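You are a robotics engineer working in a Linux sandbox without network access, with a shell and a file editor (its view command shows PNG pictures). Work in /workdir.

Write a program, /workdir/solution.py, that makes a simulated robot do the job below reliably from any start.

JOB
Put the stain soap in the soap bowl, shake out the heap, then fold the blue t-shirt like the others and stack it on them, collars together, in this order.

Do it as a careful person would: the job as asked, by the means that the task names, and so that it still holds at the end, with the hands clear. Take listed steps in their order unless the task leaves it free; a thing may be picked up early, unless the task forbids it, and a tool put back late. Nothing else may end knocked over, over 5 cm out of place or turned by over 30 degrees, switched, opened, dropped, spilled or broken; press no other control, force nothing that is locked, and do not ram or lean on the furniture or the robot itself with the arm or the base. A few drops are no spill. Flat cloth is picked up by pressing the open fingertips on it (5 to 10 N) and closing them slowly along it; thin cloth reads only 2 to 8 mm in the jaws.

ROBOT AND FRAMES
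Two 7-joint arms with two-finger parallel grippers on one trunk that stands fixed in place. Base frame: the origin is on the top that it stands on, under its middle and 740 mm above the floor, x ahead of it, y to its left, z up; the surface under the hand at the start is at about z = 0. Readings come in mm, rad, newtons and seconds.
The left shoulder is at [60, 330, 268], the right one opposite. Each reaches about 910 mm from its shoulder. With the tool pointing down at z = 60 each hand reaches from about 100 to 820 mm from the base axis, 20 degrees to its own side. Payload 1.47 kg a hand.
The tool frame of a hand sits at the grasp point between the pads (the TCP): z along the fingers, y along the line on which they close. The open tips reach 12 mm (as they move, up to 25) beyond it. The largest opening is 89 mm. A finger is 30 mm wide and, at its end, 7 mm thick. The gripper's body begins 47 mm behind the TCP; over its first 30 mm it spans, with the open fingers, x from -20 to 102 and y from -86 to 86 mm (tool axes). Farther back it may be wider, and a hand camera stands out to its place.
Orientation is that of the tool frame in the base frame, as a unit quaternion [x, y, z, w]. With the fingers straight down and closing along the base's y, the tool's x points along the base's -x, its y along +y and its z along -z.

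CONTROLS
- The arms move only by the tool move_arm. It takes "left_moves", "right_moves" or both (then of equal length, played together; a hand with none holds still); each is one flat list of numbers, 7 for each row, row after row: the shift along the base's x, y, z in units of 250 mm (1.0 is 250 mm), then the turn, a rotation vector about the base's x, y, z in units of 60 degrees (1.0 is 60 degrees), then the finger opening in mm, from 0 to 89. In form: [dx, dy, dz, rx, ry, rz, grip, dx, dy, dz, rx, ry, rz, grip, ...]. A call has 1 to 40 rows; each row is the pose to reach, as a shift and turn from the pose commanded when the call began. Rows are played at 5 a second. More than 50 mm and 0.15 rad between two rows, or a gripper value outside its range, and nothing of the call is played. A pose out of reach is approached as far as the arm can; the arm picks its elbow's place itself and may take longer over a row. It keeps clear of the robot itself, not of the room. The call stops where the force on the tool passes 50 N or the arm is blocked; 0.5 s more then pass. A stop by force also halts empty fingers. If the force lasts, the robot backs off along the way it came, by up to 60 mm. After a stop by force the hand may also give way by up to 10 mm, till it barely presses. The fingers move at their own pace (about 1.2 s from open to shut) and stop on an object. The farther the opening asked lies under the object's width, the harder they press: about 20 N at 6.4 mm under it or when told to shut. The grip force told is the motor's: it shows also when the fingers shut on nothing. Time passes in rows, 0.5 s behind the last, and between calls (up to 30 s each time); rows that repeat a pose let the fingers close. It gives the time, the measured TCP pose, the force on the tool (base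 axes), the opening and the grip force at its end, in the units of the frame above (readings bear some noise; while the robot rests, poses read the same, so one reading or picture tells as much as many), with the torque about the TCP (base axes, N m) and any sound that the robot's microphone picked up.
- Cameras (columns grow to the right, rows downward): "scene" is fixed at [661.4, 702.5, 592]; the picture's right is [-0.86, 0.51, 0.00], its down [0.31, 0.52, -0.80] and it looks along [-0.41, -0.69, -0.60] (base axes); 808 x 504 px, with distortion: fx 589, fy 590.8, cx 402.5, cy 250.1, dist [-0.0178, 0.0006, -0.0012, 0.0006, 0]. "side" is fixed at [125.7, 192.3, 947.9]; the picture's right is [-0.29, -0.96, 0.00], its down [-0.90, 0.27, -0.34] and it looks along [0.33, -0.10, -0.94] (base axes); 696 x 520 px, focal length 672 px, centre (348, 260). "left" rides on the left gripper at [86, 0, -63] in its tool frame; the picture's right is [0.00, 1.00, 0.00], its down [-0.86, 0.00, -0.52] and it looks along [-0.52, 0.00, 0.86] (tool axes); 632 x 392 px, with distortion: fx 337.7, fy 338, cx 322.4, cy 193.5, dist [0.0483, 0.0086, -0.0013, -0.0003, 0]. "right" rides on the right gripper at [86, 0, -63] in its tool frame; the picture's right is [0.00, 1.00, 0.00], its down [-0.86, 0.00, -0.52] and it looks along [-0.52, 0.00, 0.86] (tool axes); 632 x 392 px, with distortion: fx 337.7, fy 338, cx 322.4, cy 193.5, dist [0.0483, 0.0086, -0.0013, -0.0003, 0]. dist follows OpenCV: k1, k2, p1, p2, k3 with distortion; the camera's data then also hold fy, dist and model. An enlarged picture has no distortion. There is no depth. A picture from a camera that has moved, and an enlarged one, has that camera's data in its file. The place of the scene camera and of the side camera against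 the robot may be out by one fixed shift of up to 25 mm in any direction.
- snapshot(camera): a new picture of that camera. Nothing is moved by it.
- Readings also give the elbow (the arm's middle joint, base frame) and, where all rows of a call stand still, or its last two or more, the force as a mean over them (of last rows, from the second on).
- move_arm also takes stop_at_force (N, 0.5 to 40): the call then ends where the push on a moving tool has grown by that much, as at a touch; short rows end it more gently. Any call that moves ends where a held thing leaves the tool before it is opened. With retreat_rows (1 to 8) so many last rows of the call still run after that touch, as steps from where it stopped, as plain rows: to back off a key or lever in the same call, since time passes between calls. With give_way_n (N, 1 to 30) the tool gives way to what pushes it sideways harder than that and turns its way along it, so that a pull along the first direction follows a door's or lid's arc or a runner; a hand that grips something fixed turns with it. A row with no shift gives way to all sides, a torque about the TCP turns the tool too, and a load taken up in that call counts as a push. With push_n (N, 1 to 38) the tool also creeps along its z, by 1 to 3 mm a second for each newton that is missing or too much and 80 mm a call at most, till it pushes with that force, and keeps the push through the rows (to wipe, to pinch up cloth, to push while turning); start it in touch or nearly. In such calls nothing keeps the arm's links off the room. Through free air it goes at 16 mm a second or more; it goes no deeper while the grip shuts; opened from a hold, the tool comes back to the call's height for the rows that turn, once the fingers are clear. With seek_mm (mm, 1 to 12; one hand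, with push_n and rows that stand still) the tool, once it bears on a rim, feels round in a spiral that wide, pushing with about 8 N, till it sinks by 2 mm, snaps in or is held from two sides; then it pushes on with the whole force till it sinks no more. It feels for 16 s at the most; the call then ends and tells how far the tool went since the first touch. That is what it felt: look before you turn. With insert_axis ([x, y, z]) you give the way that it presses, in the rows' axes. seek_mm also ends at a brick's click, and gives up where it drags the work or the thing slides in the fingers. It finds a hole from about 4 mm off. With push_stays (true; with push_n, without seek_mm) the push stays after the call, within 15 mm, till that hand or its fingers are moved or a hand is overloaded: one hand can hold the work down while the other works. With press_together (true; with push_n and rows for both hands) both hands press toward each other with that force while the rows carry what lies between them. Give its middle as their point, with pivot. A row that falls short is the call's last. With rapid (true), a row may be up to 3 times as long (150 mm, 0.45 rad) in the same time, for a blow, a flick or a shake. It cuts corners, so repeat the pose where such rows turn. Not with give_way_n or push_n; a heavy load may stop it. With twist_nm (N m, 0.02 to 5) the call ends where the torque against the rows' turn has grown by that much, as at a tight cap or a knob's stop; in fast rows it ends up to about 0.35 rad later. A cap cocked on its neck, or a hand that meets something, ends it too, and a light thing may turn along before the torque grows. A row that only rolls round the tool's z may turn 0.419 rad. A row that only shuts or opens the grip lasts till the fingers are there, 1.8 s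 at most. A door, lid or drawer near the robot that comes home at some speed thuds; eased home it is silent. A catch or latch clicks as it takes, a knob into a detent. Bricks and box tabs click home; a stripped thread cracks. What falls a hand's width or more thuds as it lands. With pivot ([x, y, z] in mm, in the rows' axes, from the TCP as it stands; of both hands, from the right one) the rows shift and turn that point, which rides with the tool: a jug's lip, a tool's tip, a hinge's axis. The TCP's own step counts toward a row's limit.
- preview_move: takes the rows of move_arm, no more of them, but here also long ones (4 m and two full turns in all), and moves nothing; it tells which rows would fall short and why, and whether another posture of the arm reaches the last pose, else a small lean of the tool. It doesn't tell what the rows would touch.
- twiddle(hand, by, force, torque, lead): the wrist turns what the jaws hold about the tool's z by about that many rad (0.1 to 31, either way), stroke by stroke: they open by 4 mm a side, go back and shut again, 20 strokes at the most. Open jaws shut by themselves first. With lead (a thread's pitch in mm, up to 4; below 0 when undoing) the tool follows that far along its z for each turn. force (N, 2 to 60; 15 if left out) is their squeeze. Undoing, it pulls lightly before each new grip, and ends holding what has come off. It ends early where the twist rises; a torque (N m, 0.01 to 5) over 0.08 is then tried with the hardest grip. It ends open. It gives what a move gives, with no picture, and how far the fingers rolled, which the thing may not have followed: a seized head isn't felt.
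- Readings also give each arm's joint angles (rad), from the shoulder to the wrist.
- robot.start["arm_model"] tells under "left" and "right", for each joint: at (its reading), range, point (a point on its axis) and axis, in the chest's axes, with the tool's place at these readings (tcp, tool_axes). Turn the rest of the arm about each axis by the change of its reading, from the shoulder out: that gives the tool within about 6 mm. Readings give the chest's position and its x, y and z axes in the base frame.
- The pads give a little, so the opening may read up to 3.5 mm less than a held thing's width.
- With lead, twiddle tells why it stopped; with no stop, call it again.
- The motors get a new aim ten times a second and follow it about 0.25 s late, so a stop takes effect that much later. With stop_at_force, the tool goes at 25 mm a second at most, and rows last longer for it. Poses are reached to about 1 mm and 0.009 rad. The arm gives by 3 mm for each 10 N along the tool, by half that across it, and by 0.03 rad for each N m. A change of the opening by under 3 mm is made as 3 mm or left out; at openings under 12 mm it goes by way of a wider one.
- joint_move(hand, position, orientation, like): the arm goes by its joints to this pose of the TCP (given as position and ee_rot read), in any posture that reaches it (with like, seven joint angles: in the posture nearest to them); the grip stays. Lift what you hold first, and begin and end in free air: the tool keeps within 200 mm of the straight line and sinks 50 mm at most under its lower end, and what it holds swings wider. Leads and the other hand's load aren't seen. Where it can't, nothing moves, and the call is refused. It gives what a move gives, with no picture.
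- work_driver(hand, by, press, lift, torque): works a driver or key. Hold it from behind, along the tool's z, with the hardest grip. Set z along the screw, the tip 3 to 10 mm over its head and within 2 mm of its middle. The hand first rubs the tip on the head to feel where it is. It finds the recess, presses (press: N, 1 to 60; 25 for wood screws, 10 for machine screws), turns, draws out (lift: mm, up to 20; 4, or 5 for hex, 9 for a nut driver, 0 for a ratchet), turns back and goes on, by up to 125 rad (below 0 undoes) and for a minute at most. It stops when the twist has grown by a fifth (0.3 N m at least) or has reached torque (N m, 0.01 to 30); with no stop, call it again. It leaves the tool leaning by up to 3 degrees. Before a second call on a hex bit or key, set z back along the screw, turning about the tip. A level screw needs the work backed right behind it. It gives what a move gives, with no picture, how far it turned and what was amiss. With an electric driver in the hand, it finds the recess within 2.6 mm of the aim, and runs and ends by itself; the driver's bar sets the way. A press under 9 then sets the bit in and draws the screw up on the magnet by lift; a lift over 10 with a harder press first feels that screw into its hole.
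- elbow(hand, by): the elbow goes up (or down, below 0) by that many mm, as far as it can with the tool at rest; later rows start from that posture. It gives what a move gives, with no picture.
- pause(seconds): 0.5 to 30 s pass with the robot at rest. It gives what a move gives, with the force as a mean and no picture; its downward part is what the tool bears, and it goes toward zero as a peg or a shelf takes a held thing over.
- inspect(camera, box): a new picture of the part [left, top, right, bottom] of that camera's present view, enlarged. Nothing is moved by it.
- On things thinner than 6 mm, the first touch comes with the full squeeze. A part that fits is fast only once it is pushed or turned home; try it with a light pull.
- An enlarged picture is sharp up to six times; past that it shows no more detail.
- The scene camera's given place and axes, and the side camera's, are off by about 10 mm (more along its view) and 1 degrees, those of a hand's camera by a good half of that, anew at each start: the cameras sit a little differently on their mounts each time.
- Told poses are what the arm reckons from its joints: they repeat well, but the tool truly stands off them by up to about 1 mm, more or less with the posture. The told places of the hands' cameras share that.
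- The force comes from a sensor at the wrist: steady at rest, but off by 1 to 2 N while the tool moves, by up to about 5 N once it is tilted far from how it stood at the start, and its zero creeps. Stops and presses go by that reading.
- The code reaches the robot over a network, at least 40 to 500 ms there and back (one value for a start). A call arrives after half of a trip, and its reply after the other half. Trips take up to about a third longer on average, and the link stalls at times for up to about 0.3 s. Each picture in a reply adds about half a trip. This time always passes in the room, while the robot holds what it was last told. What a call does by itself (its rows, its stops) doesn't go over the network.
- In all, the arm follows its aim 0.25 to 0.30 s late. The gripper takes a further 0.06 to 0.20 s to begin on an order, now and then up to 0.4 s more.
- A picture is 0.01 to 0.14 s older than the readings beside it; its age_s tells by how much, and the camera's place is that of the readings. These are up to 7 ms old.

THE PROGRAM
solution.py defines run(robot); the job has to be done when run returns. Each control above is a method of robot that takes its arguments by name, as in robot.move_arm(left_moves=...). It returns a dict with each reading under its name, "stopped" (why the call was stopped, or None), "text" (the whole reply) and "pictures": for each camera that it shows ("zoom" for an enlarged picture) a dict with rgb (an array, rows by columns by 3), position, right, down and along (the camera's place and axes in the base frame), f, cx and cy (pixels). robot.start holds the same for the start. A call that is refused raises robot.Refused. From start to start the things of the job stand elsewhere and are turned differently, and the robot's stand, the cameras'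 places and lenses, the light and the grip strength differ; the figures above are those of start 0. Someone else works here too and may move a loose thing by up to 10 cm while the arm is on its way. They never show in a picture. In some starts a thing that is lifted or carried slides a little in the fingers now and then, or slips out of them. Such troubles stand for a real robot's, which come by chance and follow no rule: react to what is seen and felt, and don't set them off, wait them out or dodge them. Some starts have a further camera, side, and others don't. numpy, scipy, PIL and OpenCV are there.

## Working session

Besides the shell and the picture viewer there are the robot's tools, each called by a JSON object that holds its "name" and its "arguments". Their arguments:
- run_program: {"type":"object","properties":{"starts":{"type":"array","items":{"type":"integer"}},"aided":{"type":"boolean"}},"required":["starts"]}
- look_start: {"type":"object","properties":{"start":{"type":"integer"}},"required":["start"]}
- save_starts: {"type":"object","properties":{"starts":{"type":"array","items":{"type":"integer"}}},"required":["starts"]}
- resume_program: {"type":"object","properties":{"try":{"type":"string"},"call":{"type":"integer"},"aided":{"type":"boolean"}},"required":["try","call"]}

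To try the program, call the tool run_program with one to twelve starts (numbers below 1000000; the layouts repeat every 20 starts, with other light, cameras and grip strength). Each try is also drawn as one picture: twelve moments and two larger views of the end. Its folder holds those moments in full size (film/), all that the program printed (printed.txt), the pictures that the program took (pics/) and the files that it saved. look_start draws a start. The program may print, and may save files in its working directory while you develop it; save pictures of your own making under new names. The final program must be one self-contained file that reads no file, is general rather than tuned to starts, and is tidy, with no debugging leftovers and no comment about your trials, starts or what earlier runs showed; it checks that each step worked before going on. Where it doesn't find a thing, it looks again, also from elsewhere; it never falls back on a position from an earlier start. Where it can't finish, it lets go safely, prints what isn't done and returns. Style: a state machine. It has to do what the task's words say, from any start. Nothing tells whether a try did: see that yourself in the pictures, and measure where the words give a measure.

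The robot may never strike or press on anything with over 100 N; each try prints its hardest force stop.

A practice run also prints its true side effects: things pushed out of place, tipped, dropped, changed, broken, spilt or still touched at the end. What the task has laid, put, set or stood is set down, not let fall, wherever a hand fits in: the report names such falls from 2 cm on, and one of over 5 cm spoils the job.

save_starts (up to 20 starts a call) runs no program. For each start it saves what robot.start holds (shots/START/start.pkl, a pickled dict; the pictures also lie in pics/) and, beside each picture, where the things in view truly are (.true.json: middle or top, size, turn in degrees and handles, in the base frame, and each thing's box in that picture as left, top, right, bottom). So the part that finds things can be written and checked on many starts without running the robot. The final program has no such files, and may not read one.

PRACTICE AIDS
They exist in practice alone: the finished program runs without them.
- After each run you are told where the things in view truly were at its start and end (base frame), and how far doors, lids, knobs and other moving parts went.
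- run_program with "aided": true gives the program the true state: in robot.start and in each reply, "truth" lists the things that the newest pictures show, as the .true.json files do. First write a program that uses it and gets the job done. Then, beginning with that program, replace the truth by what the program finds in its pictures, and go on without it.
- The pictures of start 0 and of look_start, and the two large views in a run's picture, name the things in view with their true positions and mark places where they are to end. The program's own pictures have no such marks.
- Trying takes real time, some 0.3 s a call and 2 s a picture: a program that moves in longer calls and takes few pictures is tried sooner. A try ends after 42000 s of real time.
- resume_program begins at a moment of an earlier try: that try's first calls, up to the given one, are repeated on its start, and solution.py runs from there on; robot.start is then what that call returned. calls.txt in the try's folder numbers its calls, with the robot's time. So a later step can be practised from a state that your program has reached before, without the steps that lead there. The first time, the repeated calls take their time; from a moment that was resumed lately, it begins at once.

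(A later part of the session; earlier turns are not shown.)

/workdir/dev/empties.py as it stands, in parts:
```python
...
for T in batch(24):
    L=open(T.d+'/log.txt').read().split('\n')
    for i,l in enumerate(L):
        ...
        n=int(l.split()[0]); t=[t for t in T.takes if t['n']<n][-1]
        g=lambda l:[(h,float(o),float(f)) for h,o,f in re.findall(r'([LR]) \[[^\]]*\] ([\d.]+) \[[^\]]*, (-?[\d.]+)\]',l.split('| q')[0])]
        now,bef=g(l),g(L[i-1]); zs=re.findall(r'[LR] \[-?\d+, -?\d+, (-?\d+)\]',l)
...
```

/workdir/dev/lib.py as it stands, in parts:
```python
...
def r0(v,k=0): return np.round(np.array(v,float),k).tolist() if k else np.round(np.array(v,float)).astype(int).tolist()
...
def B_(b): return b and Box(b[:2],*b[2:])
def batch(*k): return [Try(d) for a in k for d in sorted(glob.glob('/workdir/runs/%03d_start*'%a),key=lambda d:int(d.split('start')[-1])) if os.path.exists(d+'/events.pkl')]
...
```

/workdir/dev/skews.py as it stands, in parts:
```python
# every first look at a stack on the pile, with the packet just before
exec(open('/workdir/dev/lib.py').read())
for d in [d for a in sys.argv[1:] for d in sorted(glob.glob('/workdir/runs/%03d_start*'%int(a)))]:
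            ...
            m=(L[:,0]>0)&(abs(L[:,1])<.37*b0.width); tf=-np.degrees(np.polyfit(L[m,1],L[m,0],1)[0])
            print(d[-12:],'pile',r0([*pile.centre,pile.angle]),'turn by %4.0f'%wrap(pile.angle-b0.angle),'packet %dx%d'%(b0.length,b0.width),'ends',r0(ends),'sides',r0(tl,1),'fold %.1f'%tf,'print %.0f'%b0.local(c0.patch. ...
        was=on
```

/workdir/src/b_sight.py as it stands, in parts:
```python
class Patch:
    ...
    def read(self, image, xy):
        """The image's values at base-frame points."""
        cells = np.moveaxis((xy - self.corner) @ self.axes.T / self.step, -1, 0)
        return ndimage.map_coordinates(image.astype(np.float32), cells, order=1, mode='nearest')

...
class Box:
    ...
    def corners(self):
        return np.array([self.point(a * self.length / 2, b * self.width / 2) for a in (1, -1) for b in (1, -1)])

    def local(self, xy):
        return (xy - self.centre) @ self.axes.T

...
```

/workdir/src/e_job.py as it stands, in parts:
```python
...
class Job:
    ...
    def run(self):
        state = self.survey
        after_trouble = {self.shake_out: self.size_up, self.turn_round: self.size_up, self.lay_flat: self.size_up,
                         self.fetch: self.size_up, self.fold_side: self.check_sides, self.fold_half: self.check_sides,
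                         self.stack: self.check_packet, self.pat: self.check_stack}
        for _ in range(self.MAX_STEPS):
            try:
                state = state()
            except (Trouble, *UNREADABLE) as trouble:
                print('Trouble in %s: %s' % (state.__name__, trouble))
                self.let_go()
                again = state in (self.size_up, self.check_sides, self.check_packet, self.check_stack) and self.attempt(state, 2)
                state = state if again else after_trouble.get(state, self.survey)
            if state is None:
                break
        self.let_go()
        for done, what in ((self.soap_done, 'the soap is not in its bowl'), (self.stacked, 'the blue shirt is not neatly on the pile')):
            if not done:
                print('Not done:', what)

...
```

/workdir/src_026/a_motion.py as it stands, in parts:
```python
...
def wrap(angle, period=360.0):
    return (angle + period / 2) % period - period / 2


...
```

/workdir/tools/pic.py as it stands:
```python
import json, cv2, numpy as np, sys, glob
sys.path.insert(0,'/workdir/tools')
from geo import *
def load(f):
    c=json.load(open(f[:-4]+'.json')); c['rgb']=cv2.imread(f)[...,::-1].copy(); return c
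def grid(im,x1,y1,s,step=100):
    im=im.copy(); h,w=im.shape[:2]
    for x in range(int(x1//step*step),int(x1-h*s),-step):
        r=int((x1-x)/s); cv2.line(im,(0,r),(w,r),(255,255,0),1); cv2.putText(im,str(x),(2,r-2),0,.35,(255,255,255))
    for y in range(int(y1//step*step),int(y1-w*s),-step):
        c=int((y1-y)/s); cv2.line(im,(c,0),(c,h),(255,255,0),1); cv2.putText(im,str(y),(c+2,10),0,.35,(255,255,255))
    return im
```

```bash
cd /workdir; python dev/pinches.py 2>&1 | cut -c1-190
```

```text
018 300 lay 0 n263 cost  18 L [4, 0, -12]    R [8, 2, 3]      open [8.4, 8.4] fz [8.0, 8.8] off 10 turn   1.0 rel [5, 2]
018 301 lay 1 n126 cost  25 L [-1, 0, -20]   R [6, 2, 4]      open [7.3, 8.7] fz [7.3, 8.9] off 23 turn  -4.0 rel [11, 0]
019 321 lay 1 n138 cost  25 L [-1, 0, -20]   R [6, 2, 4]      open [6.1, 9.9] fz [7.9, 7.9] off 18 turn  -1.3 rel [3, 8]
020 341 lay 1 n160 cost  28 L [0, 2, -20]    R [5, 6, 0]      open [4.1, 9.1] fz [5.5, 7.1] 
020 341 lay 1 n178 cost  27 L [0, 0, -20]    R [6, 2, 4]      open [7.2, 10.8] fz [6.4, 8.7] off 21 turn  -3.9 rel [3, -2]
021 361 lay 1 n209 cost  26 L [0, 2, -20]    R [5, 6, 2]      open [6.4, 9.0] fz [7.4, 9.7] off 12 turn  -2.2 rel [2, 6]
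024 481 lay 1 n126 cost  29 L [0, 2, -24]    R [5, 8, 4]      open [6.4, 8.5] fz [6.8, 7.4] off 14 turn  -4.9 rel [4, -2]
024 481 lay 1 n470 cost  31 L [1, 4, -31]    R [7, 13, 6]     open [8.5, 9.9] fz [6.5, 7.9] off  8 turn   0.0 rel [1, -2]
018 303 lay 3 n127 cost  52 L [5, -5, 16]    R [-6, -4, 4]    open [8.3, 4.5] fz [7.2, 7.1] off 36 turn  11.7 rel [6, 8]
018 303 lay 3 n322 cost  55 L [5, -7, 12]    R [-5, -5, 4]    open [8.0, 6.4] fz [7.5, 7.8] off 18 turn   6.4 rel [6, 3]
019 323 lay 3 n137 cost  54 L [4, -6, 8]     R [-7, -1, 4]    open [8.0, 3.6] fz [8.1, 7.1] 
019 323 lay 3 n158 cost  52 L [5, -7, 6]     R [-5, -5, 4]    open [9.2, 4.4] fz [6.6, 7.3] off 20 turn   5.8 rel [2, 4]
020 343 lay 3 n127 cost  57 L [3, -13, 14]   R [2, -12, 2]    open [6.7, 6.7] fz [8.6, 7.1] off 21 turn   4.5 rel [5, 12]
021 363 lay 3 n127 cost  49 L [7, -12, 18]   R [0, -11, 3]    open [9.3, 8.4] fz [9.1, 7.8] off 20 turn   5.6 rel [-5, 8]
024 503 lay 3 n288 cost  47 L [10, -16, 14]  R [1, -14, 2]    open [8.8, 8.0] fz [8.8, 7.5] off  6 turn   1.7 rel [0, 1]
019 324 lay 4 n140 cost  22 L [7, -2, -19]   R [8, 0, 9]      open [8.4, 11.5] fz [8.0, 10.2] 
019 324 lay 4 n163 cost  22 L [4, -2, -18]   R [8, 0, 9]      open [8.8, 10.5] fz [8.1, 9.0] off 13 turn   0.3 rel [3, 4]
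018 305 lay 5 n127 cost  48 L [7, -5, -22]   R [-3, -3, 0]    open [7.6, 8.4] fz [7.9, 7.6] off 10 turn  -1.6 rel [6, 3]
020 345 lay 5 n142 cost  41 L [2, -5, -11]   R [4, -3, 3]     open [8.8, 9.2] fz [7.4, 7.3] off 14 turn   0.6 rel [-1, -1]
021 365 lay 5 n127 cost  38 L [6, -5, -11]   R [7, -3, 2]     open [10.0, 10.3] fz [8.1, 10.5] off  6 turn  -0.6 rel [-3, 0]
024 505 lay 5 n127 cost  41 L [4, -11, -7]   R [7, -6, 4]     open [6.6, 10.9] fz [7.6, 8.2] off  9 turn   0.6 rel [-5, -4]
024 505 lay 5 n259 cost  39 L [6, -5, -10]   R [3, -4, 3]     open [9.4, 7.0] fz [7.6, 7.4] off 10 turn   4.5 rel [-2, 0]
019 326 lay 6 n136 cost  23 L [5, -5, -18]   R [8, -2, 9]     open [9.2, 8.9] fz [9.6, 8.5] off  8 turn   0.4 rel [4, 3]
018 307 lay 7 n127 cost  29 L [8, 0, -20]    R [7, 0, 13]     open [7.9, 8.4] fz [7.0, 7.6] off 20 turn   3.0 rel [0, 6]
020 347 lay 7 n127 cost  28 L [3, -3, -8]    R [7, -2, 12]    open [9.7, 8.0] fz [8.4, 6.7] off 13 turn   2.2 rel [-3, -2]
018 308 lay 8 n127 cost  44 L [9, -8, -7]    R [8, -5, 20]    open [9.1, 7.6] fz [7.8, 6.4] off 14 turn   3.6 rel [3, 0]
020 348 lay 8 n140 cost  43 L [7, -5, -2]    R [4, -2, 12]    open [9.1, 8.7] fz [8.3, 8.4] off 18 turn   4.9 rel [-2, 3]
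024 508 lay 8 n310 cost  42 L [5, -10, -3]   R [7, -5, 17]    open [8.1, 8.4] fz [6.6, 6.5] off 15 turn   4.5 rel [3, 3]
019 329 lay 9 n137 cost  38 L [3, -7, -13]   R [4, -7, 2]     open [7.6, 9.7] fz [7.3, 6.7] 
019 329 lay 9 n158 cost  39 L [9, -2, 22]    R [-3, 0, 0]     open [10.3, 9.2] fz [6.5, 7.2] off 17 turn   5.6 rel [0, 2]
021 369 lay 9 n172 cost  38 L [4, -7, -14]   R [3, -6, 6]     open [6.6, 7.7] fz [7.3, 6.7] off 14 turn   1.2 rel [-2, 6]
018 310 lay10 n126 cost  22 L [5, 0, -16]    R [5, 4, 4]      open [8.4, 9.7] fz [8.8, 8.5] off 17 turn  -4.0 rel [2, -2]
020 350 lay10 n126 cost  20 L [5, 0, -9]     R [5, 1, 1]      open [7.3, 7.6] fz [6.7, 8.1] off 14 turn  -2.7 rel [0, 3]
024 510 lay10 n128 cost  23 L [5, -2, -18]   R [7, 0, 3]      open [6.8, 8.5] fz [8.6, 7.6] off  7 turn  -1.3 rel [3, -1]
024 510 lay10 n414 cost  23 L [5, -2, -18]   R [5, 0, 3]      open [9.2, 8.2] fz [9.8, 8.0] off 14 turn   2.0 rel [2, 7]
019 331 lay11 n154 cost  37 L [7, -6, -20]   R [6, -1, 4]     open [9.9, 6.4] fz [7.7, 7.5] off  9 turn   1.8 rel [-1, 0]
021 371 lay11 n127 cost  39 L [5, 0, -14]    R [7, 2, 8]      open [6.5, 8.8] fz [6.8, 7.5] off  5 turn   0.1 rel [1, -1]
019 333 lay13 n152 cost  42 L [6, -5, -12]   R [5, -3, 7]     open [8.3, 7.3] fz [8.7, 7.8] off 20 turn   4.7 rel [0, 4]
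019 334 lay14 n136 cost  32 L [4, -7, -12]   R [5, -6, 1]     open [8.8, 7.9] fz [8.4, 6.9] 
019 334 lay14 n157 cost  33 L [1, -8, -14]   R [1, -4, 1]     open [8.8, 8.5] fz [7.0, 7.4] off 12 turn   2.6 rel [5, 3]
024 514 lay14 n448 cost  32 L [4, -7, -18]   R [6, -5, 9]     open [9.3, 8.1] fz [8.7, 9.8] off  7 turn   1.2 rel [0, 2]
018 315 lay15 n129 cost  32 L [6, -2, 17]    R [-1, -3, -2]   open [9.2, 7.7] fz [7.0, 6.6] off 20 turn   5.4 rel [-2, 9]
020 355 lay15 n163 cost  37 L [6, -7, -5]    R [3, -2, 25]    open [10.4, 4.9] fz [8.5, 7.3] 
020 355 lay15 n181 cost  41 L [8, -6, 0]     R [4, -2, 30]    open [11.3, 5.2] fz [10.0, 7.0] off 16 turn   2.6 rel [0, -6]
021 375 lay15 n129 cost  34 L [5, -11, -20]  R [6, -9, 5]     open [8.3, 10.4] fz [7.7, 7.1] off 12 turn  -2.7 rel [-4, 2]
018 316 lay16 n128 cost  20 L [1, -2, -12]   R [7, -1, 1]     open [7.9, 8.4] fz [7.9, 9.3] off 15 turn   1.8 rel [8, 5]
020 356 lay16 n137 cost  24 L [2, -5, -21]   R [8, -2, 4]     open [8.8, 8.8] fz [8.7, 8.5] off 13 turn   0.4 rel [1, 6]
024 516 lay16 n289 cost  22 L [2, -2, -20]   R [7, 1, 1]      open [7.6, 8.4] fz [6.9, 7.8] off  5 turn  -1.9 rel [1, 0]
019 337 lay17 n140 cost  28 L [8, 2, -12]    R [5, 5, 18]     open [9.2, 10.6] fz [7.9, 7.6] off 12 turn   0.3 rel [3, -6]
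018 318 lay18 n130 cost  18 L [8, 0, 18]     R [6, 2, 1]      open [10.3, 9.2] fz [8.5, 8.4] off 10 turn  -0.5 rel [3, -6]
019 339 lay19 n140 cost  34 L [4, 6, -6]     R [8, 14, 7]     open [7.4, 7.4] fz [7.1, 8.2] 
019 339 lay19 n163 cost  33 L [3, 2, -5]     R [8, 2, 9]      open [9.0, 9.4] fz [8.2, 9.9] off 13 turn   2.1 rel [7, 6]
024 519 lay19 n130 cost  33 L [2, 0, 0]      R [8, 2, 13]     open [8.4, 8.4] fz [7.4, 7.8] off 12 turn   2.4 rel [5, 1]
024 519 lay19 n339 cost  33 L [3, 0, -7]     R [8, 2, 9]      open [7.6, 10.0] fz [7.9, 8.9] off 11 turn   0.9 rel [4, 1]
018 302 lay 2 n148 cost  74 L [-1, -8, 19]   R [-3, -12, -6]  open [4.5, 7.2] fz [6.5, 7.6] off 30 turn   0.7 rel [22, 18]
018 302 lay 2 n304 cost  84 L [-2, -12, -1]  R [3, -17, -14]  open [8.3, 8.3] fz [6.5, 7.5] off 18 turn  -1.5 rel [6, 6]
019 322 lay 2 n157 cost  78 L [-3, -7, 11]   R [4, -12, -12]  open [6.0, 7.9] fz [6.9, 8.7] off  5 turn  -2.4 rel [1, 1]
020 342 lay 2 n147 cost  64 L [3, 3, 4]      R [5, -5, -7]    open [8.0, 8.7] fz [6.4, 7.3] off  9 turn   2.3 rel [-3, 1]
020 362 lay 2 n147 cost  72 L [1, 3, -8]     R [2, -7, -8]    open [8.7, 9.9] fz [7.4, 7.5] off 21 turn   7.4 rel [1, 6]
021 382 lay 2 n148 cost  60 L [0, 6, 3]      R [4, -6, 0]     open [8.3, 11.2] fz [6.6, 9.2] off 18 turn   3.8 rel [3, 5]
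021 402 lay 2 n147 cost  56 L [7, -1, -2]    R [2, -9, -6]    open [9.2, 9.2] fz [7.0, 7.8] off 14 turn   1.9 rel [-3, -1]
024 482 lay 2 n429 cost  69 L [1, -5, -3]    R [6, -11, -18]  open [5.5, 9.2] fz [7.4, 10.0] off 26 turn   4.7 rel [-2, 13]
024 482 lay 2 n629 cost  68 L [1, -2, 0]     R [2, -11, -13]  open [5.2, 9.2] fz [6.1, 8.2] 
024 482 lay 2 n647 cost  64 L [2, -5, -1]    R [1, -12, -13]  open [8.5, 8.8] fz [7.1, 8.7] off 16 turn   3.6 rel [8, 1]
024 502 lay 2 n147 cost  60 L [2, 2, 7]      R [3, -7, -9]    open [8.7, 8.1] fz [7.0, 8.1] off 10 turn  -1.9 rel [4, 0]
024 502 lay 2 n385 cost  58 L [4, 0, 2]      R [5, -9, -2]    open [9.3, 6.1] fz [7.2, 6.6] off 23 turn  -4.0 rel [8, -10]
018 312 lay12 n148 cost  72 L [7, -4, 3]     R [6, -14, -4]   open [8.1, 11.5] fz [7.2, 5.7] off 14 turn  -2.6 rel [-1, -6]
019 332 lay12 n159 cost  76 L [5, -3, -2]    R [9, -10, -14]  open [8.8, 6.8] fz [7.3, 7.6] off 21 turn  -5.0 rel [-7, -9]
020 352 lay12 n146 cost  80 L [2, 4, -1]     R [8, -2, -10]   open [7.6, 7.6] fz [7.5, 7.4] off 11 turn   0.5 rel [-2, -3]
020 372 lay12 n147 cost  73 L [2, 2, 2]      R [5, -11, -13]  open [8.0, 9.1] fz [8.2, 7.9] off 128 turn -12.8 rel [-64, -14]
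021 392 lay12 n196 cost  71 L [3, 4, -1]     R [3, -11, -8]   open [8.4, 9.3] fz [6.0, 7.3] off 10 turn  -0.8 rel [-5, -5]
021 412 lay12 n147 cost  71 L [6, 0, 2]      R [3, -7, -10]   open [8.4, 8.8] fz [8.2, 8.0] off 18 turn  -4.0 rel [-3, -8]
021 432 lay12 n147 cost  74 L [3, 0, 5]      R [4, -10, -11]  open [8.4, 9.9] fz [7.3, 6.8] off 16 turn  -4.2 rel [-4, -4]
021 452 lay12 n145 cost  78 L [4, 1, 13]     R [8, -11, -9]   open [9.6, 8.3] fz [7.0, 7.1] off 23 turn  -3.4 rel [1, -13]
024 492 lay12 n260 cost  76 L [3, -3, 7]     R [4, -15, -12]  open [7.9, 7.2] fz [7.1, 6.8] off 12 turn  -1.2 rel [-3, -8]
024 512 lay12 n148 cost  70 L [6, 0, 4]      R [6, -10, -7]   open [8.8, 10.0] fz [7.6, 9.1] off 17 turn  -3.1 rel [-3, -3]
024 512 lay12 n352 cost  77 L [2, -4, 10]    R [8, -16, -9]   open [7.2, 3.1] fz [6.3, 6.1] 
024 512 lay12 n370 cost  78 L [0, 0, 4]      R [9, -16, -8]   open [7.9, 4.0] fz [7.0, 5.8] off 27 turn  -6.8 rel [9, -13]
024 512 lay12 n770 cost  74 L [3, 4, -1]     R [3, -12, -12]  open [8.8, 4.0] fz [7.2, 6.6] 
024 512 lay12 n788 cost  69 L [5, 2, -2]     R [5, -12, -6]   open [10.0, 3.1] fz [6.6, 6.6] off 56 turn -17.5 rel [14, -23]
```

```bash
cd /workdir; grep -m1 -A3 "STATE stack" runs/024_start503/log.txt | cut -c1-600; grep "^take" runs/024_start503/log.txt | tail -1 | cut -c1-600; cat > dev/turnfit.py <<'EOF'
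exec(open('/workdir/dev/lib.py').read())
D=[]
for T in batch(18,19,20,21,24):
    L=open(T.d+'/log.txt').read().split('\n')
    for t in [t for t in T.takes if t['state']=='stack']:
        i=next(k for k,l in enumerate(L) if re.match(r'  %d '%t['n'],l)) if any(re.match(r'  %d '%t['n'],l) for l in L) else next(k for k,l in enumerate(L) if re.match(r'  %d '%(t['n']-1),l))
        tk=next(l for l in L[i:] if l.startswith('take')); pl=next(l for l in L[i:] if 'push_n' in l)
        op=[float(x) for x in re.findall(r'\] ([\d.]+) \[',pl.split('| q')[0])]
        P=eval(tk[tk.index('{'):])
        m=next((e for e in T.E if e['kind']=='measure' and e['n']>t['n']),None); m0=[e for e in T.E if e['kind']=='measure' and e['n']<=t['n']][-1]
        if m and m['state']=='check_stack' and min(op)>=5.5:
            p,b,pk=B_(m['pile']),B_(m['shape']),B_(m0['shape'])
            D.append(dict(name=T.d[-12:-9]+'/'+T.name,lay=int(T.name)%20,L=P['left'][-2],R=P['right'][-2],skew=P['left'][-1],op=op,turn=wrap(b.angle-p.angle),rel=p.local(b.centre),by=wrap(p.angle-pk.angle),pile=[*p.centre,p.angle],pk=[*pk.centre,pk.angle,pk.length,pk.width],off=abs(p.local(b.corners())-p.local(p.corners())).max(),size=[b.length,b.width]))
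pickle.dump(D,open('/tmp/turns.pkl','wb'))
for d in sorted(D,key=lambda d:(d['lay'] in (2,12),d['lay'])): print('%2d'%d['lay'],d['name'],'%5.1f'%d['turn'],'%-10s'%r0(d['rel']),'by %4.0f'%d['by'],'sk',d['skew'],'%-44s %-44s'%(d['L'],d['R']),d['op'])
EOF
python dev/turnfit.py
```

```text
STATE stack n 283 t 679.4 real 4679 21:26:41
  284 joint_move t 687.9 real 6   R [326, -389, 405] 88.8 [0.2, 1.1, -0.1]   | q [-0.2, -0.8, 0.0, 2.2, 0.0, 1.5, -0.1]
  285 move_arm t 690.5 real 2 1  L [326, 390, 404] 70.3 [0.4, 0.0, 0.2] R [326, -389, 404] 69.9 [0.0, 0.6, -0.1]   | q [-0.2, -0.8, -0.0, 2.2, 0.0, 1.5, -0.1] [-0.2, -0.8, 0.0, 2.2, 0.0, 1.5, -0.1]
  286 joint_move t 694.4 real 3   L [178, -54, 163] 70.3 [1.0, 0.1, 0.4]   | q [1.3, -0.3, 0.0, 2.6, -0.3, 0.6, -2.5]
take cost 46.8 {'left': ([183, -59, 4], 122, 18, '->', [446, -443, 79], [10, -16, 14, 36, -58, 35, 25, -36, 16], 12), 'right': ([231, -200, 3], -69, 14, '->', [462, -590, 73], [1, -14, 2, 19, 1, 5, 20, 5, 8], 12)}
 0 018/300   1.0 [5, 2]     by  -20 sk 0 [4, 0, -12, 30, -16, -19, 32, 0, -19]        [8, 2, 3, 34, 2, 4, 15, 5, 4]                [8.4, 8.4]
 1 018/301  -4.0 [11, 0]    by  -31 sk 0 [-1, 0, -20, 23, -2, -21, 36, 1, -22]        [6, 2, 4, 25, 10, 5, 9, 13, 5]               [7.3, 8.7]
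 1 019/321  -1.3 [3, 8]     by  -33 sk 0 [-1, 0, -20, 24, -3, -21, 36, 1, -22]        [6, 2, 4, 25, 10, 5, 9, 13, 5]               [6.1, 9.9]
 1 020/341  -3.9 [3, -2]    by  -32 sk 0 [0, 0, -20, 24, -5, -29, 9, 9, -16]          [6, 2, 4, 16, 1, 5, 9, 12, 5]                [7.2, 10.8]
 1 021/361  -2.2 [2, 6]     by  -32 sk 0 [0, 2, -20, 29, -10, -17, 17, -1, -9]        [5, 6, 2, 20, 3, 0, 14, 13, 0]               [6.4, 9.0]
 1 024/481  -4.9 [4, -2]    by  -37 sk 0 [0, 2, -24, 31, -8, -33, 14, 0, -19]         [5, 8, 4, 16, 1, 5, 12, 12, 4]               [6.4, 8.5]
 1 024/481   0.0 [1, -2]    by  -38 sk 0 [1, 4, -31, 26, -4, -19, 7, -14, -27]        [7, 13, 6, 21, 3, 6, 13, -5, 5]              [8.5, 9.9]
 3 018/303   6.4 [6, 3]     by  -13 sk 12 [5, -7, 12, 51, -46, 20, 29, -33, 9]         [-5, -5, 4, 14, -2, -3, 15, 0, 4]            [8.0, 6.4]
 3 020/343   4.5 [5, 12]    by  -12 sk 12 [3, -13, 14, 64, -46, 17, 27, -38, 19]       [2, -12, 2, 15, 4, 12, 29, 13, -1]           [6.7, 6.7]
 3 021/363   5.6 [-5, 8]    by  -11 sk 12 [7, -12, 18, 43, -51, 21, 23, -35, 16]       [0, -11, 3, 27, 6, -2, 21, 4, 6]             [9.3, 8.4]
 3 024/503   1.7 [0, 1]     by  -13 sk 12 [10, -16, 14, 36, -58, 35, 25, -36, 16]      [1, -14, 2, 19, 1, 5, 20, 5, 8]              [8.8, 8.0]
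 4 019/324   0.3 [3, 4]     by  -28 sk 0 [4, -2, -18, 30, -23, -20, 29, -1, -14]      [8, 0, 9, 18, -7, -1, 15, -1, 17]            [8.8, 10.5]
 5 018/305  -1.6 [6, 3]     by   17 sk 0 [7, -5, -22, 4, -63, -21, -5, -47, -22]      [-3, -3, 0, 21, 4, 0, 22, -1, 0]             [7.6, 8.4]
 5 020/345   0.6 [-1, -1]   by   20 sk 0 [2, -5, -11, 12, -70, -16, -2, -58, -19]     [4, -3, 3, 16, 5, 3, 22, 7, 4]               [8.8, 9.2]
 5 021/365  -0.6 [-3, 0]    by   23 sk 0 [6, -5, -11, 12, -64, -7, 0, -58, -17]       [7, -3, 2, 17, -1, 4, 21, -4, 0]             [10.0, 10.3]
 5 024/505   0.6 [-5, -4]   by   19 sk 12 [4, -11, -7, 12, -47, -12, -4, -57, -12]     [7, -6, 4, 26, -5, 4, 25, -8, 0]             [6.6, 10.9]
 5 024/505   4.5 [-2, 0]    by   20 sk 0 [6, -5, -10, 12, -67, -16, -2, -58, -17]     [3, -4, 3, 32, 0, 2, 22, -4, 2]              [9.4, 7.0]
 6 019/326   0.4 [4, 3]     by  -14 sk 0 [5, -5, -18, 47, -25, -19, 26, -15, -20]     [8, -2, 9, 17, 4, 12, 18, -13, 11]           [9.2, 8.9]
 7 018/307   3.0 [0, 6]     by   17 sk 0 [8, 0, -20, 12, -38, -23, -12, -30, -23]     [7, 0, 13, 27, 8, 8, 19, 8, 18]              [7.9, 8.4]
 7 020/347   2.2 [-3, -2]   by   16 sk 0 [3, -3, -8, 12, -37, -10, -1, -35, -23]      [7, -2, 12, 23, 4, 5, 30, 5, 17]             [9.7, 8.0]
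 8 018/308   3.6 [3, 0]     by   -3 sk 24 [9, -8, -7, 50, -47, -6, 24, -31, -10]       [8, -5, 20, 18, 7, 20, 8, -6, 19]            [9.1, 7.6]
 8 020/348   4.9 [-2, 3]    by   -3 sk 24 [7, -5, -2, 50, -48, 1, 22, -26, 0]          [4, -2, 12, 25, 2, 9, 14, 6, 17]             [9.1, 8.7]
 8 024/508   4.5 [3, 3]     by   -3 sk 24 [5, -10, -3, 49, -44, 1, 26, -30, -2]        [7, -5, 17, 10, 5, 18, 25, 15, 19]           [8.1, 8.4]
 9 019/329   5.6 [0, 2]     by  -32 sk 24 [9, -2, 22, 66, -4, 29, 40, -9, 25]          [-3, 0, 0, 22, -10, -4, 9, 6, 2]             [10.3, 9.2]
 9 021/369   1.2 [-2, 6]    by  -24 sk 24 [4, -7, -14, 54, -15, -26, 28, -9, -21]      [3, -6, 6, 15, -2, 12, 15, 18, 0]            [6.6, 7.7]
10 018/310  -4.0 [2, -2]    by   -3 sk 0 [5, 0, -16, 14, -41, -27, 20, -12, -19]      [5, 4, 4, 38, -5, -4, 18, 3, 4]              [8.4, 9.7]
10 020/350  -2.7 [0, 3]     by   -0 sk 0 [5, 0, -9, 21, -39, -18, 18, -17, -10]       [5, 1, 1, 32, -5, 0, 13, 2, -2]              [7.3, 7.6]
10 024/510  -1.3 [3, -1]    by   -4 sk 0 [5, -2, -18, 14, -42, -27, 12, -11, -19]     [7, 0, 3, 32, -5, 0, 13, -5, 4]              [6.8, 8.5]
10 024/510   2.0 [2, 7]     by   -3 sk 0 [5, -2, -18, 15, -42, -27, 12, -11, -19]     [5, 0, 3, 33, -5, -4, 18, 3, 4]              [9.2, 8.2]
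11 019/331   1.8 [-1, 0]    by    6 sk 12 [7, -6, -20, 23, -50, -23, 10, -44, -20]     [6, -1, 4, 22, 9, 6, 17, -4, 9]              [9.9, 6.4]
11 021/371   0.1 [1, -1]    by    8 sk 12 [5, 0, -14, 20, -49, -26, 16, -38, -22]      [7, 2, 8, 23, 6, 8, 25, 2, 18]               [6.5, 8.8]
13 019/333   4.7 [0, 4]     by   -5 sk 24 [6, -5, -12, 43, -49, -7, 31, -41, -19]      [5, -3, 7, 14, 5, 6, 13, 4, 9]               [8.3, 7.3]
14 019/334   2.6 [5, 3]     by  -18 sk 12 [1, -8, -14, 41, -35, -23, 23, -20, -11]     [1, -4, 1, 23, -9, 2, 19, 17, 5]             [8.8, 8.5]
14 024/514   1.2 [0, 2]     by  -12 sk 12 [4, -7, -18, 41, -37, -26, 25, -17, -25]     [6, -5, 9, 22, 3, 12, 14, 7, 20]             [9.3, 8.1]
15 018/315   5.4 [-2, 9]    by   -5 sk 12 [6, -2, 17, 50, -40, 16, 17, -35, 12]        [-1, -3, -2, 22, 6, -1, 16, 10, 0]           [9.2, 7.7]
15 021/375  -2.7 [-4, 2]    by    8 sk 0 [5, -11, -20, 21, -57, -28, 11, -35, -19]    [6, -9, 5, 18, -4, 10, 25, -2, -1]           [8.3, 10.4]
16 018/316   1.8 [8, 5]     by  -38 sk 0 [1, -2, -12, 32, -1, -8, 23, 0, -10]         [7, -1, 1, 8, 6, 1, 12, 8, 0]                [7.9, 8.4]
16 020/356   0.4 [1, 6]     by  -43 sk 0 [2, -5, -21, 28, -9, -28, 29, 4, -23]        [8, -2, 4, 27, 6, 1, 13, 8, 0]               [8.8, 8.8]
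16 024/516  -1.9 [1, 0]     by  -41 sk 0 [2, -2, -20, 29, -8, -24, 19, 2, -24]        [7, 1, 1, 26, 1, -1, 13, 8, -2]              [7.6, 8.4]
17 019/337   0.3 [3, -6]    by  -16 sk 0 [8, 2, -12, 58, -19, -20, 30, -7, -14]       [5, 5, 18, 29, 3, 20, 15, 1, 18]             [9.2, 10.6]
18 018/318  -0.5 [3, -6]    by    7 sk 0 [8, 0, 18, 33, -5, 14, 20, -15, 20]          [6, 2, 1, 35, 15, -6, 13, 3, 0]              [10.3, 9.2]
19 019/339   2.1 [7, 6]     by  -18 sk 12 [3, 2, -5, 45, -26, -9, 29, 0, -10]          [8, 2, 9, 18, -10, -1, 15, 3, 17]            [9.0, 9.4]
19 024/519   2.4 [5, 1]     by  -15 sk 12 [2, 0, 0, 40, -38, -12, 23, -2, -3]          [8, 2, 13, 13, -1, 8, 15, 6, 20]             [8.4, 8.4]
19 024/519   0.9 [4, 1]     by  -17 sk 12 [3, 0, -7, 49, -26, -11, 21, -2, -3]         [8, 2, 9, 18, -10, -1, 15, 3, 17]            [7.6, 10.0]
 2 018/302  -1.5 [6, 6]     by   -3 sk 24 [-2, -12, -1, 16, -28, 10, -19, -29, -4]     [3, -17, -14, 48, -37, -19, 34, -22, -23]    [8.3, 8.3]
 2 019/322  -2.4 [1, 1]     by   -4 sk 24 [-3, -7, 11, 26, -20, 3, -7, -34, 24]        [4, -12, -12, 48, -41, -23, 52, -15, -19]    [6.0, 7.9]
 2 020/342   2.3 [-3, 1]    by   -3 sk 24 [3, 3, 4, 32, -18, 6, 7, -35, -3]            [5, -5, -7, 40, -47, -17, 31, -66, -14]      [8.0, 8.7]
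 2 020/362   7.4 [1, 6]     by   -0 sk 24 [1, 3, -8, 22, -18, -7, 3, -36, -7]          [2, -7, -8, 35, -72, -20, 32, -67, -7]       [8.7, 9.9]
 2 021/382   3.8 [3, 5]     by    0 sk 24 [0, 6, 3, 29, -20, -3, -7, -30, 2]           [4, -6, 0, 47, -43, 2, 42, -11, -3]          [8.3, 11.2]
 2 021/402   1.9 [-3, -1]   by   -1 sk 24 [7, -1, -2, 31, -22, -4, -11, -29, 0]        [2, -9, -6, 44, -38, -17, 32, -20, -16]      [9.2, 9.2]
 2 024/482   4.7 [-2, 13]   by   -5 sk 24 [1, -5, -3, 30, -16, 6, -8, -29, 1]          [6, -11, -18, 43, -41, -34, 33, -49, -14]    [5.5, 9.2]
 2 024/482   3.6 [8, 1]     by   -0 sk 24 [2, -5, -1, 29, -23, -8, -7, -32, -7]        [1, -12, -13, 47, -43, -27, 40, -27, -29]    [8.5, 8.8]
 2 024/502  -1.9 [4, 0]     by   -3 sk 24 [2, 2, 7, 30, -18, 19, -3, -30, 11]          [3, -7, -9, 45, -44, -19, 48, -19, -13]      [8.7, 8.1]
 2 024/502  -4.0 [8, -10]   by   -3 sk 24 [4, 0, 2, 24, -25, 1, -7, -31, -4]           [5, -9, -2, 49, -44, -5, 27, -49, 4]         [9.3, 6.1]
12 018/312  -2.6 [-1, -6]   by   14 sk 12 [7, -4, 3, 12, -30, 0, -23, -42, 8]          [6, -14, -4, 40, -59, -2, 39, -28, -5]       [8.1, 11.5]
12 019/332  -5.0 [-7, -9]   by   12 sk 12 [5, -3, -2, 19, -30, -6, -27, -42, 0]        [9, -10, -14, 34, -54, -7, 26, -26, -13]     [8.8, 6.8]
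12 020/352   0.5 [-2, -3]   by    9 sk 24 [2, 4, -1, -22, -26, -6, -46, -44, 1]        [8, -2, -10, 14, -44, -12, 34, -24, -10]     [7.6, 7.6]
12 020/372 -12.8 [-64, -14] by    9 sk 12 [2, 2, 2, 15, -37, 16, -36, -43, 5]          [5, -11, -13, 38, -64, -26, 45, -39, -19]    [8.0, 9.1]
12 021/392  -0.8 [-5, -5]   by   10 sk 12 [3, 4, -1, 4, -26, -7, -21, -43, 2]          [3, -11, -8, 35, -58, -9, 47, -34, -15]      [8.4, 9.3]
12 021/412  -4.0 [-3, -8]   by   10 sk 12 [6, 0, 2, 20, -29, 3, -20, -42, 7]           [3, -7, -10, 38, -63, -19, 43, -28, -21]     [8.4, 8.8]
12 021/432  -4.2 [-4, -4]   by    8 sk 12 [3, 0, 5, 20, -38, 3, -24, -45, 7]           [4, -10, -11, 44, -63, -11, 44, -30, -15]    [8.4, 9.9]
12 021/452  -3.4 [1, -13]   by   12 sk 12 [4, 1, 13, 22, -32, 30, -15, -48, 5]         [8, -11, -9, 30, -59, -24, 48, -38, -11]     [9.6, 8.3]
12 024/492  -1.2 [-3, -8]   by   12 sk 12 [3, -3, 7, 13, -30, -1, -20, -50, 1]         [4, -15, -12, 34, -52, -22, 55, -39, -15]    [7.9, 7.2]
12 024/512  -3.1 [-3, -3]   by    9 sk 12 [6, 0, 4, 25, -31, 5, -20, -45, 7]           [6, -10, -7, 35, -58, -15, 46, -35, -16]     [8.8, 10.0]
```

```bash
cd /workdir; cat > dev/turnfit2.py <<'EOF'
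import pickle,numpy as np,itertools
D=[d for d in pickle.load(open('/tmp/turns.pkl','rb')) if d['off']<60]
names=['tilt0','roll0','twist0','tilt1','roll1','twist1','tilt2','roll2','twist2']
def feats(d):
    far=abs(d['pile'][2])>60
    A,B=(np.array(d['R']),np.array(d['L'])) if far else (np.array(d['L']),np.array(d['R']))   # A: left side of the packet
    f={'skew':d['skew'],'by':d['by']}
    for k,n in enumerate(names):
        f[n+('_diff' if 'tilt' in n else '_sum')]=A[k]-B[k] if 'tilt' in n else A[k]+B[k]
    f['dtwist1']=A[5]+B[5]-A[2]-B[2]; f['dtwist2']=A[8]+B[8]-A[2]-B[2]
    f['one']=1; return f
for sel,SS in (('near',[d for d in D if abs(d['pile'][2])<60]),('all',D)):
  F=[feats(d) for d in SS]; lay=np.array([d['lay'] for d in SS])
  for tgt,y in (('turn',np.array([d['turn'] for d in SS])),('across',np.array([d['rel'][1] for d in SS]))):
    print(sel,tgt,len(y),'rms %.2f'%np.sqrt((y**2).mean())); res=[]
    for k in (1,2,3):
        R=[]
        for c in itertools.combinations(F[0],k):
            X=np.array([[f[n] for n in c] for f in F],float); e=np.zeros(len(y))
            for l in set(lay):
                w=np.linalg.lstsq(X[lay!=l],y[lay!=l],rcond=None)[0]; e[lay==l]=y[lay==l]-X[lay==l]@w
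            R.append((np.sqrt((e**2).mean()),c,np.linalg.lstsq(X,y,rcond=None)[0].round(3).tolist()))
        for r in sorted(R)[:3]: print('    %.2f'%r[0],r[1],r[2])
EOF
python dev/turnfit2.py
```

```text
near turn 44 rms 3.03
    2.24 ('skew',) [0.19]
    2.54 ('tilt1_diff',) [0.08]
    2.59 ('roll0_sum',) [-0.154]
    1.99 ('skew', 'twist0_sum') [0.162, 0.082]
    2.04 ('skew', 'twist1_sum') [0.175, 0.055]
    2.09 ('skew', 'twist2_sum') [0.167, 0.062]
    1.88 ('skew', 'twist0_sum', 'roll2_sum') [0.128, 0.091, -0.028]
    1.92 ('skew', 'twist0_sum', 'roll1_sum') [0.114, 0.1, -0.02]
    1.93 ('skew', 'roll0_sum', 'twist0_sum') [0.136, -0.049, 0.08]
near across 44 rms 4.40
    4.00 ('one',) [2.038]
    4.00 ('roll0_sum',) [-0.191]
    4.01 ('tilt1_diff',) [0.094]
    3.50 ('by', 'roll0_sum') [-0.085, -0.198]
    3.79 ('roll0_sum', 'tilt1_diff') [-0.134, 0.068]
    3.83 ('roll0_sum', 'tilt2_diff') [-0.202, 0.08]
    3.53 ('roll0_sum', 'roll2_sum', 'one') [-0.215, 0.072, 2.157]
    3.53 ('by', 'roll0_sum', 'dtwist2') [-0.082, -0.201, 0.039]
    3.54 ('skew', 'by', 'roll0_sum') [0.035, -0.08, -0.176]
all turn 63 rms 3.17
    3.09 ('skew',) [0.083]
    3.09 ('tilt0_diff',) [0.218]
    3.12 ('twist0_sum',) [0.086]
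    2.49 ('skew', 'tilt2_diff') [0.197, -0.07]
    2.86 ('skew', 'twist0_sum') [0.089, 0.093]
    2.91 ('skew', 'twist1_sum') [0.1, 0.059]
    2.37 ('skew', 'twist0_sum', 'tilt2_diff') [0.189, 0.068, -0.063]
    2.41 ('skew', 'tilt2_diff', 'twist2_sum') [0.194, -0.063, 0.051]
    2.42 ('skew', 'roll1_sum', 'tilt2_diff') [0.234, 0.016, -0.064]
all across 63 rms 5.18
    4.93 ('by',) [-0.112]
    5.24 ('dtwist2',) [0.116]
    5.28 ('dtwist1',) [0.009]
    4.86 ('by', 'tilt0_diff') [-0.131, 0.236]
    4.98 ('by', 'dtwist2') [-0.108, 0.047]
    5.00 ('by', 'dtwist1') [-0.113, 0.025]
    4.85 ('skew', 'by', 'tilt2_diff') [0.189, -0.113, -0.093]
    4.92 ('by', 'tilt0_diff', 'dtwist2') [-0.128, 0.231, 0.033]
    4.96 ('by', 'tilt0_diff', 'dtwist1') [-0.131, 0.234, 0.003]
```

```bash
cd /workdir; grep -n "def refine" -A32 src/a_motion.py; grep -n "def begin" -A22 src/a_motion.py; grep -n "^class Plan" -A22 src/a_motion.py; cat dev/t_carry12.py; cat >> dev/turnfit2.py <<'EOF'
F=[feats(d) for d in D]; p=np.array([.19*f['skew']+.07*f['twist0_sum']-.063*f['tilt2_diff'] for f in F]); y=np.array([d['turn'] for d in D]); a=np.array([d['rel'][1] for d in D]); al=np.array([d['rel'][0] for d in D])
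print('turn rms',y.std(),np.sqrt(((y-p)**2).mean()),'lever',(a@p)/(p@p)*57.3,'across',np.sqrt((a**2).mean()),[np.sqrt(((a-l*p/57.3)**2).mean()).round(2) for l in (30,60,90)],'along',al.mean())
def off(d,t,c):
    L,W=d['size']; r=np.radians(t); R=np.array([[np.cos(r),-np.sin(r)],[np.sin(r),np.cos(r)]])
    return max(abs(R@[s*L/2,u*W/2]+[d['rel'][0],c]-[s*d['pile_s'][0]/2,u*d['pile_s'][1]/2]).max() for s in (1,-1) for u in (1,-1))
for d in D: d['pile_s']=(228,205)
for l in (None,0,40,80):
    o=np.array([off(d,y[i]-(0 if l is None else p[i]),a[i]-(l or 0)*p[i]/57.3) for i,d in enumerate(D)]); print(l,o.mean().round(1),np.percentile(o,[50,75,90,100]).round(),(o>20).sum())
EOF
python dev/turnfit2.py | tail -5
```

```text
250:    def refine(self, plan, option, spread):
251-        """Improves a plan by trying options near its own; option(hand, x) makes one from a vector of numbers."""
252-        rng = np.random.default_rng(0)
253-        for scale in np.geomspace(1.3, .4, 12):
254-            steps = lambda: scale * spread * rng.normal(size=(13, len(spread))) * (rng.random((13, len(spread))) < .4)
255-            plan = self.choose({h: [o] + [option(h, o.x + step) for step in steps()] for h, o in plan.options.items()})
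256-        return plan
257-
258-    def rows(self, hand, steps):
259-        tcp, turn = tcp_of(self.pose[hand]), self.pose[hand][1]
260-        return [float(v) for pose, grip in steps
261-                for v in (*(tcp_of(pose) - tcp) / 250, *(pose[1] * turn.inv()).as_rotvec() / (np.pi / 3), grip)]
262-
263-    def play(self, plan, **how):
264-        """Plays rows of (pose, opening) for one or both hands; raises Trouble where they fall short."""
265-        total = len(next(iter(plan.values())))
266-        size = -(-total // -(-total // 40))
267-        touching = 'push_n' in how or 'stop_at_force' in how
268-        for first in range(0, total, size):
269-            part = {hand: steps[first:first + size] for hand, steps in plan.items()}
270-            try:
271-                self.last = self.robot.move_arm(**{h + '_moves': self.rows(h, s) for h, s in part.items()}, **how)
272-            except self.robot.Refused as refusal:
273-                raise Trouble(str(refusal))
274-            short = False
275-            for hand, steps in part.items():
276-                aim, self.grip[hand] = steps[-1]
277-                now = self.measured(hand)
278-                off = norm(now[0] - aim[0]) > 14 or (now[1] * aim[1].inv()).magnitude() > .08
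279-                self.pose[hand] = now if off or touching or self.last['stopped'] else aim
280-                short |= off
281-            if not touching and (short or self.last['stopped']):
282-                raise Trouble(self.last['stopped'] or 'a move fell short')
362:    def begin(self, plan, opening):
363-        """Approaches a plan's first poses; takes other options for a hand whose path fails the robot's own preview."""
364-        first = plan
365-        for _ in range(8):
366-            self.approach(plan, opening)
367-            rows = {h + '_moves': self.rows(h, [(pose, self.grip[h]) for pose in path]) for h, path in plan.part(1).items()}
368-            try:
369-                told = self.robot.preview_move(**rows)['text']
370-            except self.robot.Refused:
371-                return plan
372-            short = [hand for hand in plan.hands if hand + ' hand would fall short' in told]
373-            if not short:
374-                return plan
375-            for hand in short:
376-                plan.options[hand].cost += 100
377-            plan = self.choose(plan.choice)
378-            if plan.cost > first.cost + 40:
379-                break
380-        self.approach(first, opening)
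381-        return first
172:class Plan:
173-    """The options chosen for the working hands, and where an idle hand waits."""
174-
175-    def __init__(self, options, idle, cost, choice=None):
176-        self.options, self.idle, self.cost, self.choice = options, idle, cost, choice
177-        self.hands = list(options)
178-
179-    def part(self, first, last=None):
180-        return {hand: option.path[first:last] for hand, option in self.options.items()}
181-
182-
183-def cheapest(plans):
184-    return min(plans, key=lambda plan: plan.cost, default=Plan({}, {}, np.inf))
185-
186-
187-class Rig:
188-    """The two arms, moved by fingertip poses."""
189-
190-    def __init__(self, robot):
191-        self.robot, self.last = robot, robot.start
192-        chest = np.array(robot.start['chest position'])
193-        self.arms = {h: Arm(robot.start['arm_model'][h], chest) for h in HANDS}
194-        self.pose = {h: self.measured(h) for h in HANDS}
exec(open('/workdir/dev/lib.py').read())
for a in sys.argv[1:]:
    T=Try(a); J=job_of(T); t=[t for t in T.takes if t['state']=='stack'][-1]; J.pile=B_(t['pile']); packet=B_(t['shape'])
    J.rig.obstacles=[(lambda xy: norm(xy - J.bowl) - BOWL_RADIUS, BOWL_HEIGHT), (lambda xy: J.pile.outside(xy), PILE_HEIGHT)]
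    e=[l for l in T.looks if l['n']<=t['n']][-1]; c=Cloth(T.view(e['n']),T.table,e['z']); t0=time.time()
    plan=J.hands.plan_carry(packet,{s:c.end(packet,s*HOLD,-1) for s in (1,-1)},J.pile)
    print(a,'cost %.0f (was %.0f) %.0fs'%(plan.cost,t['cost'],time.time()-t0),*[(h[0],r0(o.x),o.skew,round(o.cost)) for h,o in plan.options.items()],flush=True)
    if os.environ.get('X'): explain(J,plan)
turn rms 3.1217545505569304 2.2483234600369193 lever 45.664110854706486 across 5.184987918543686 [np.float64(4.9), np.float64(4.9), np.float64(5.17)] along 1.115626759989858
None 14.5 [14. 18. 21. 28.] 12
0 13.0 [12. 16. 18. 30.] 3
40 12.7 [12. 16. 18. 31.] 2
80 12.8 [12. 16. 19. 33.] 6
```

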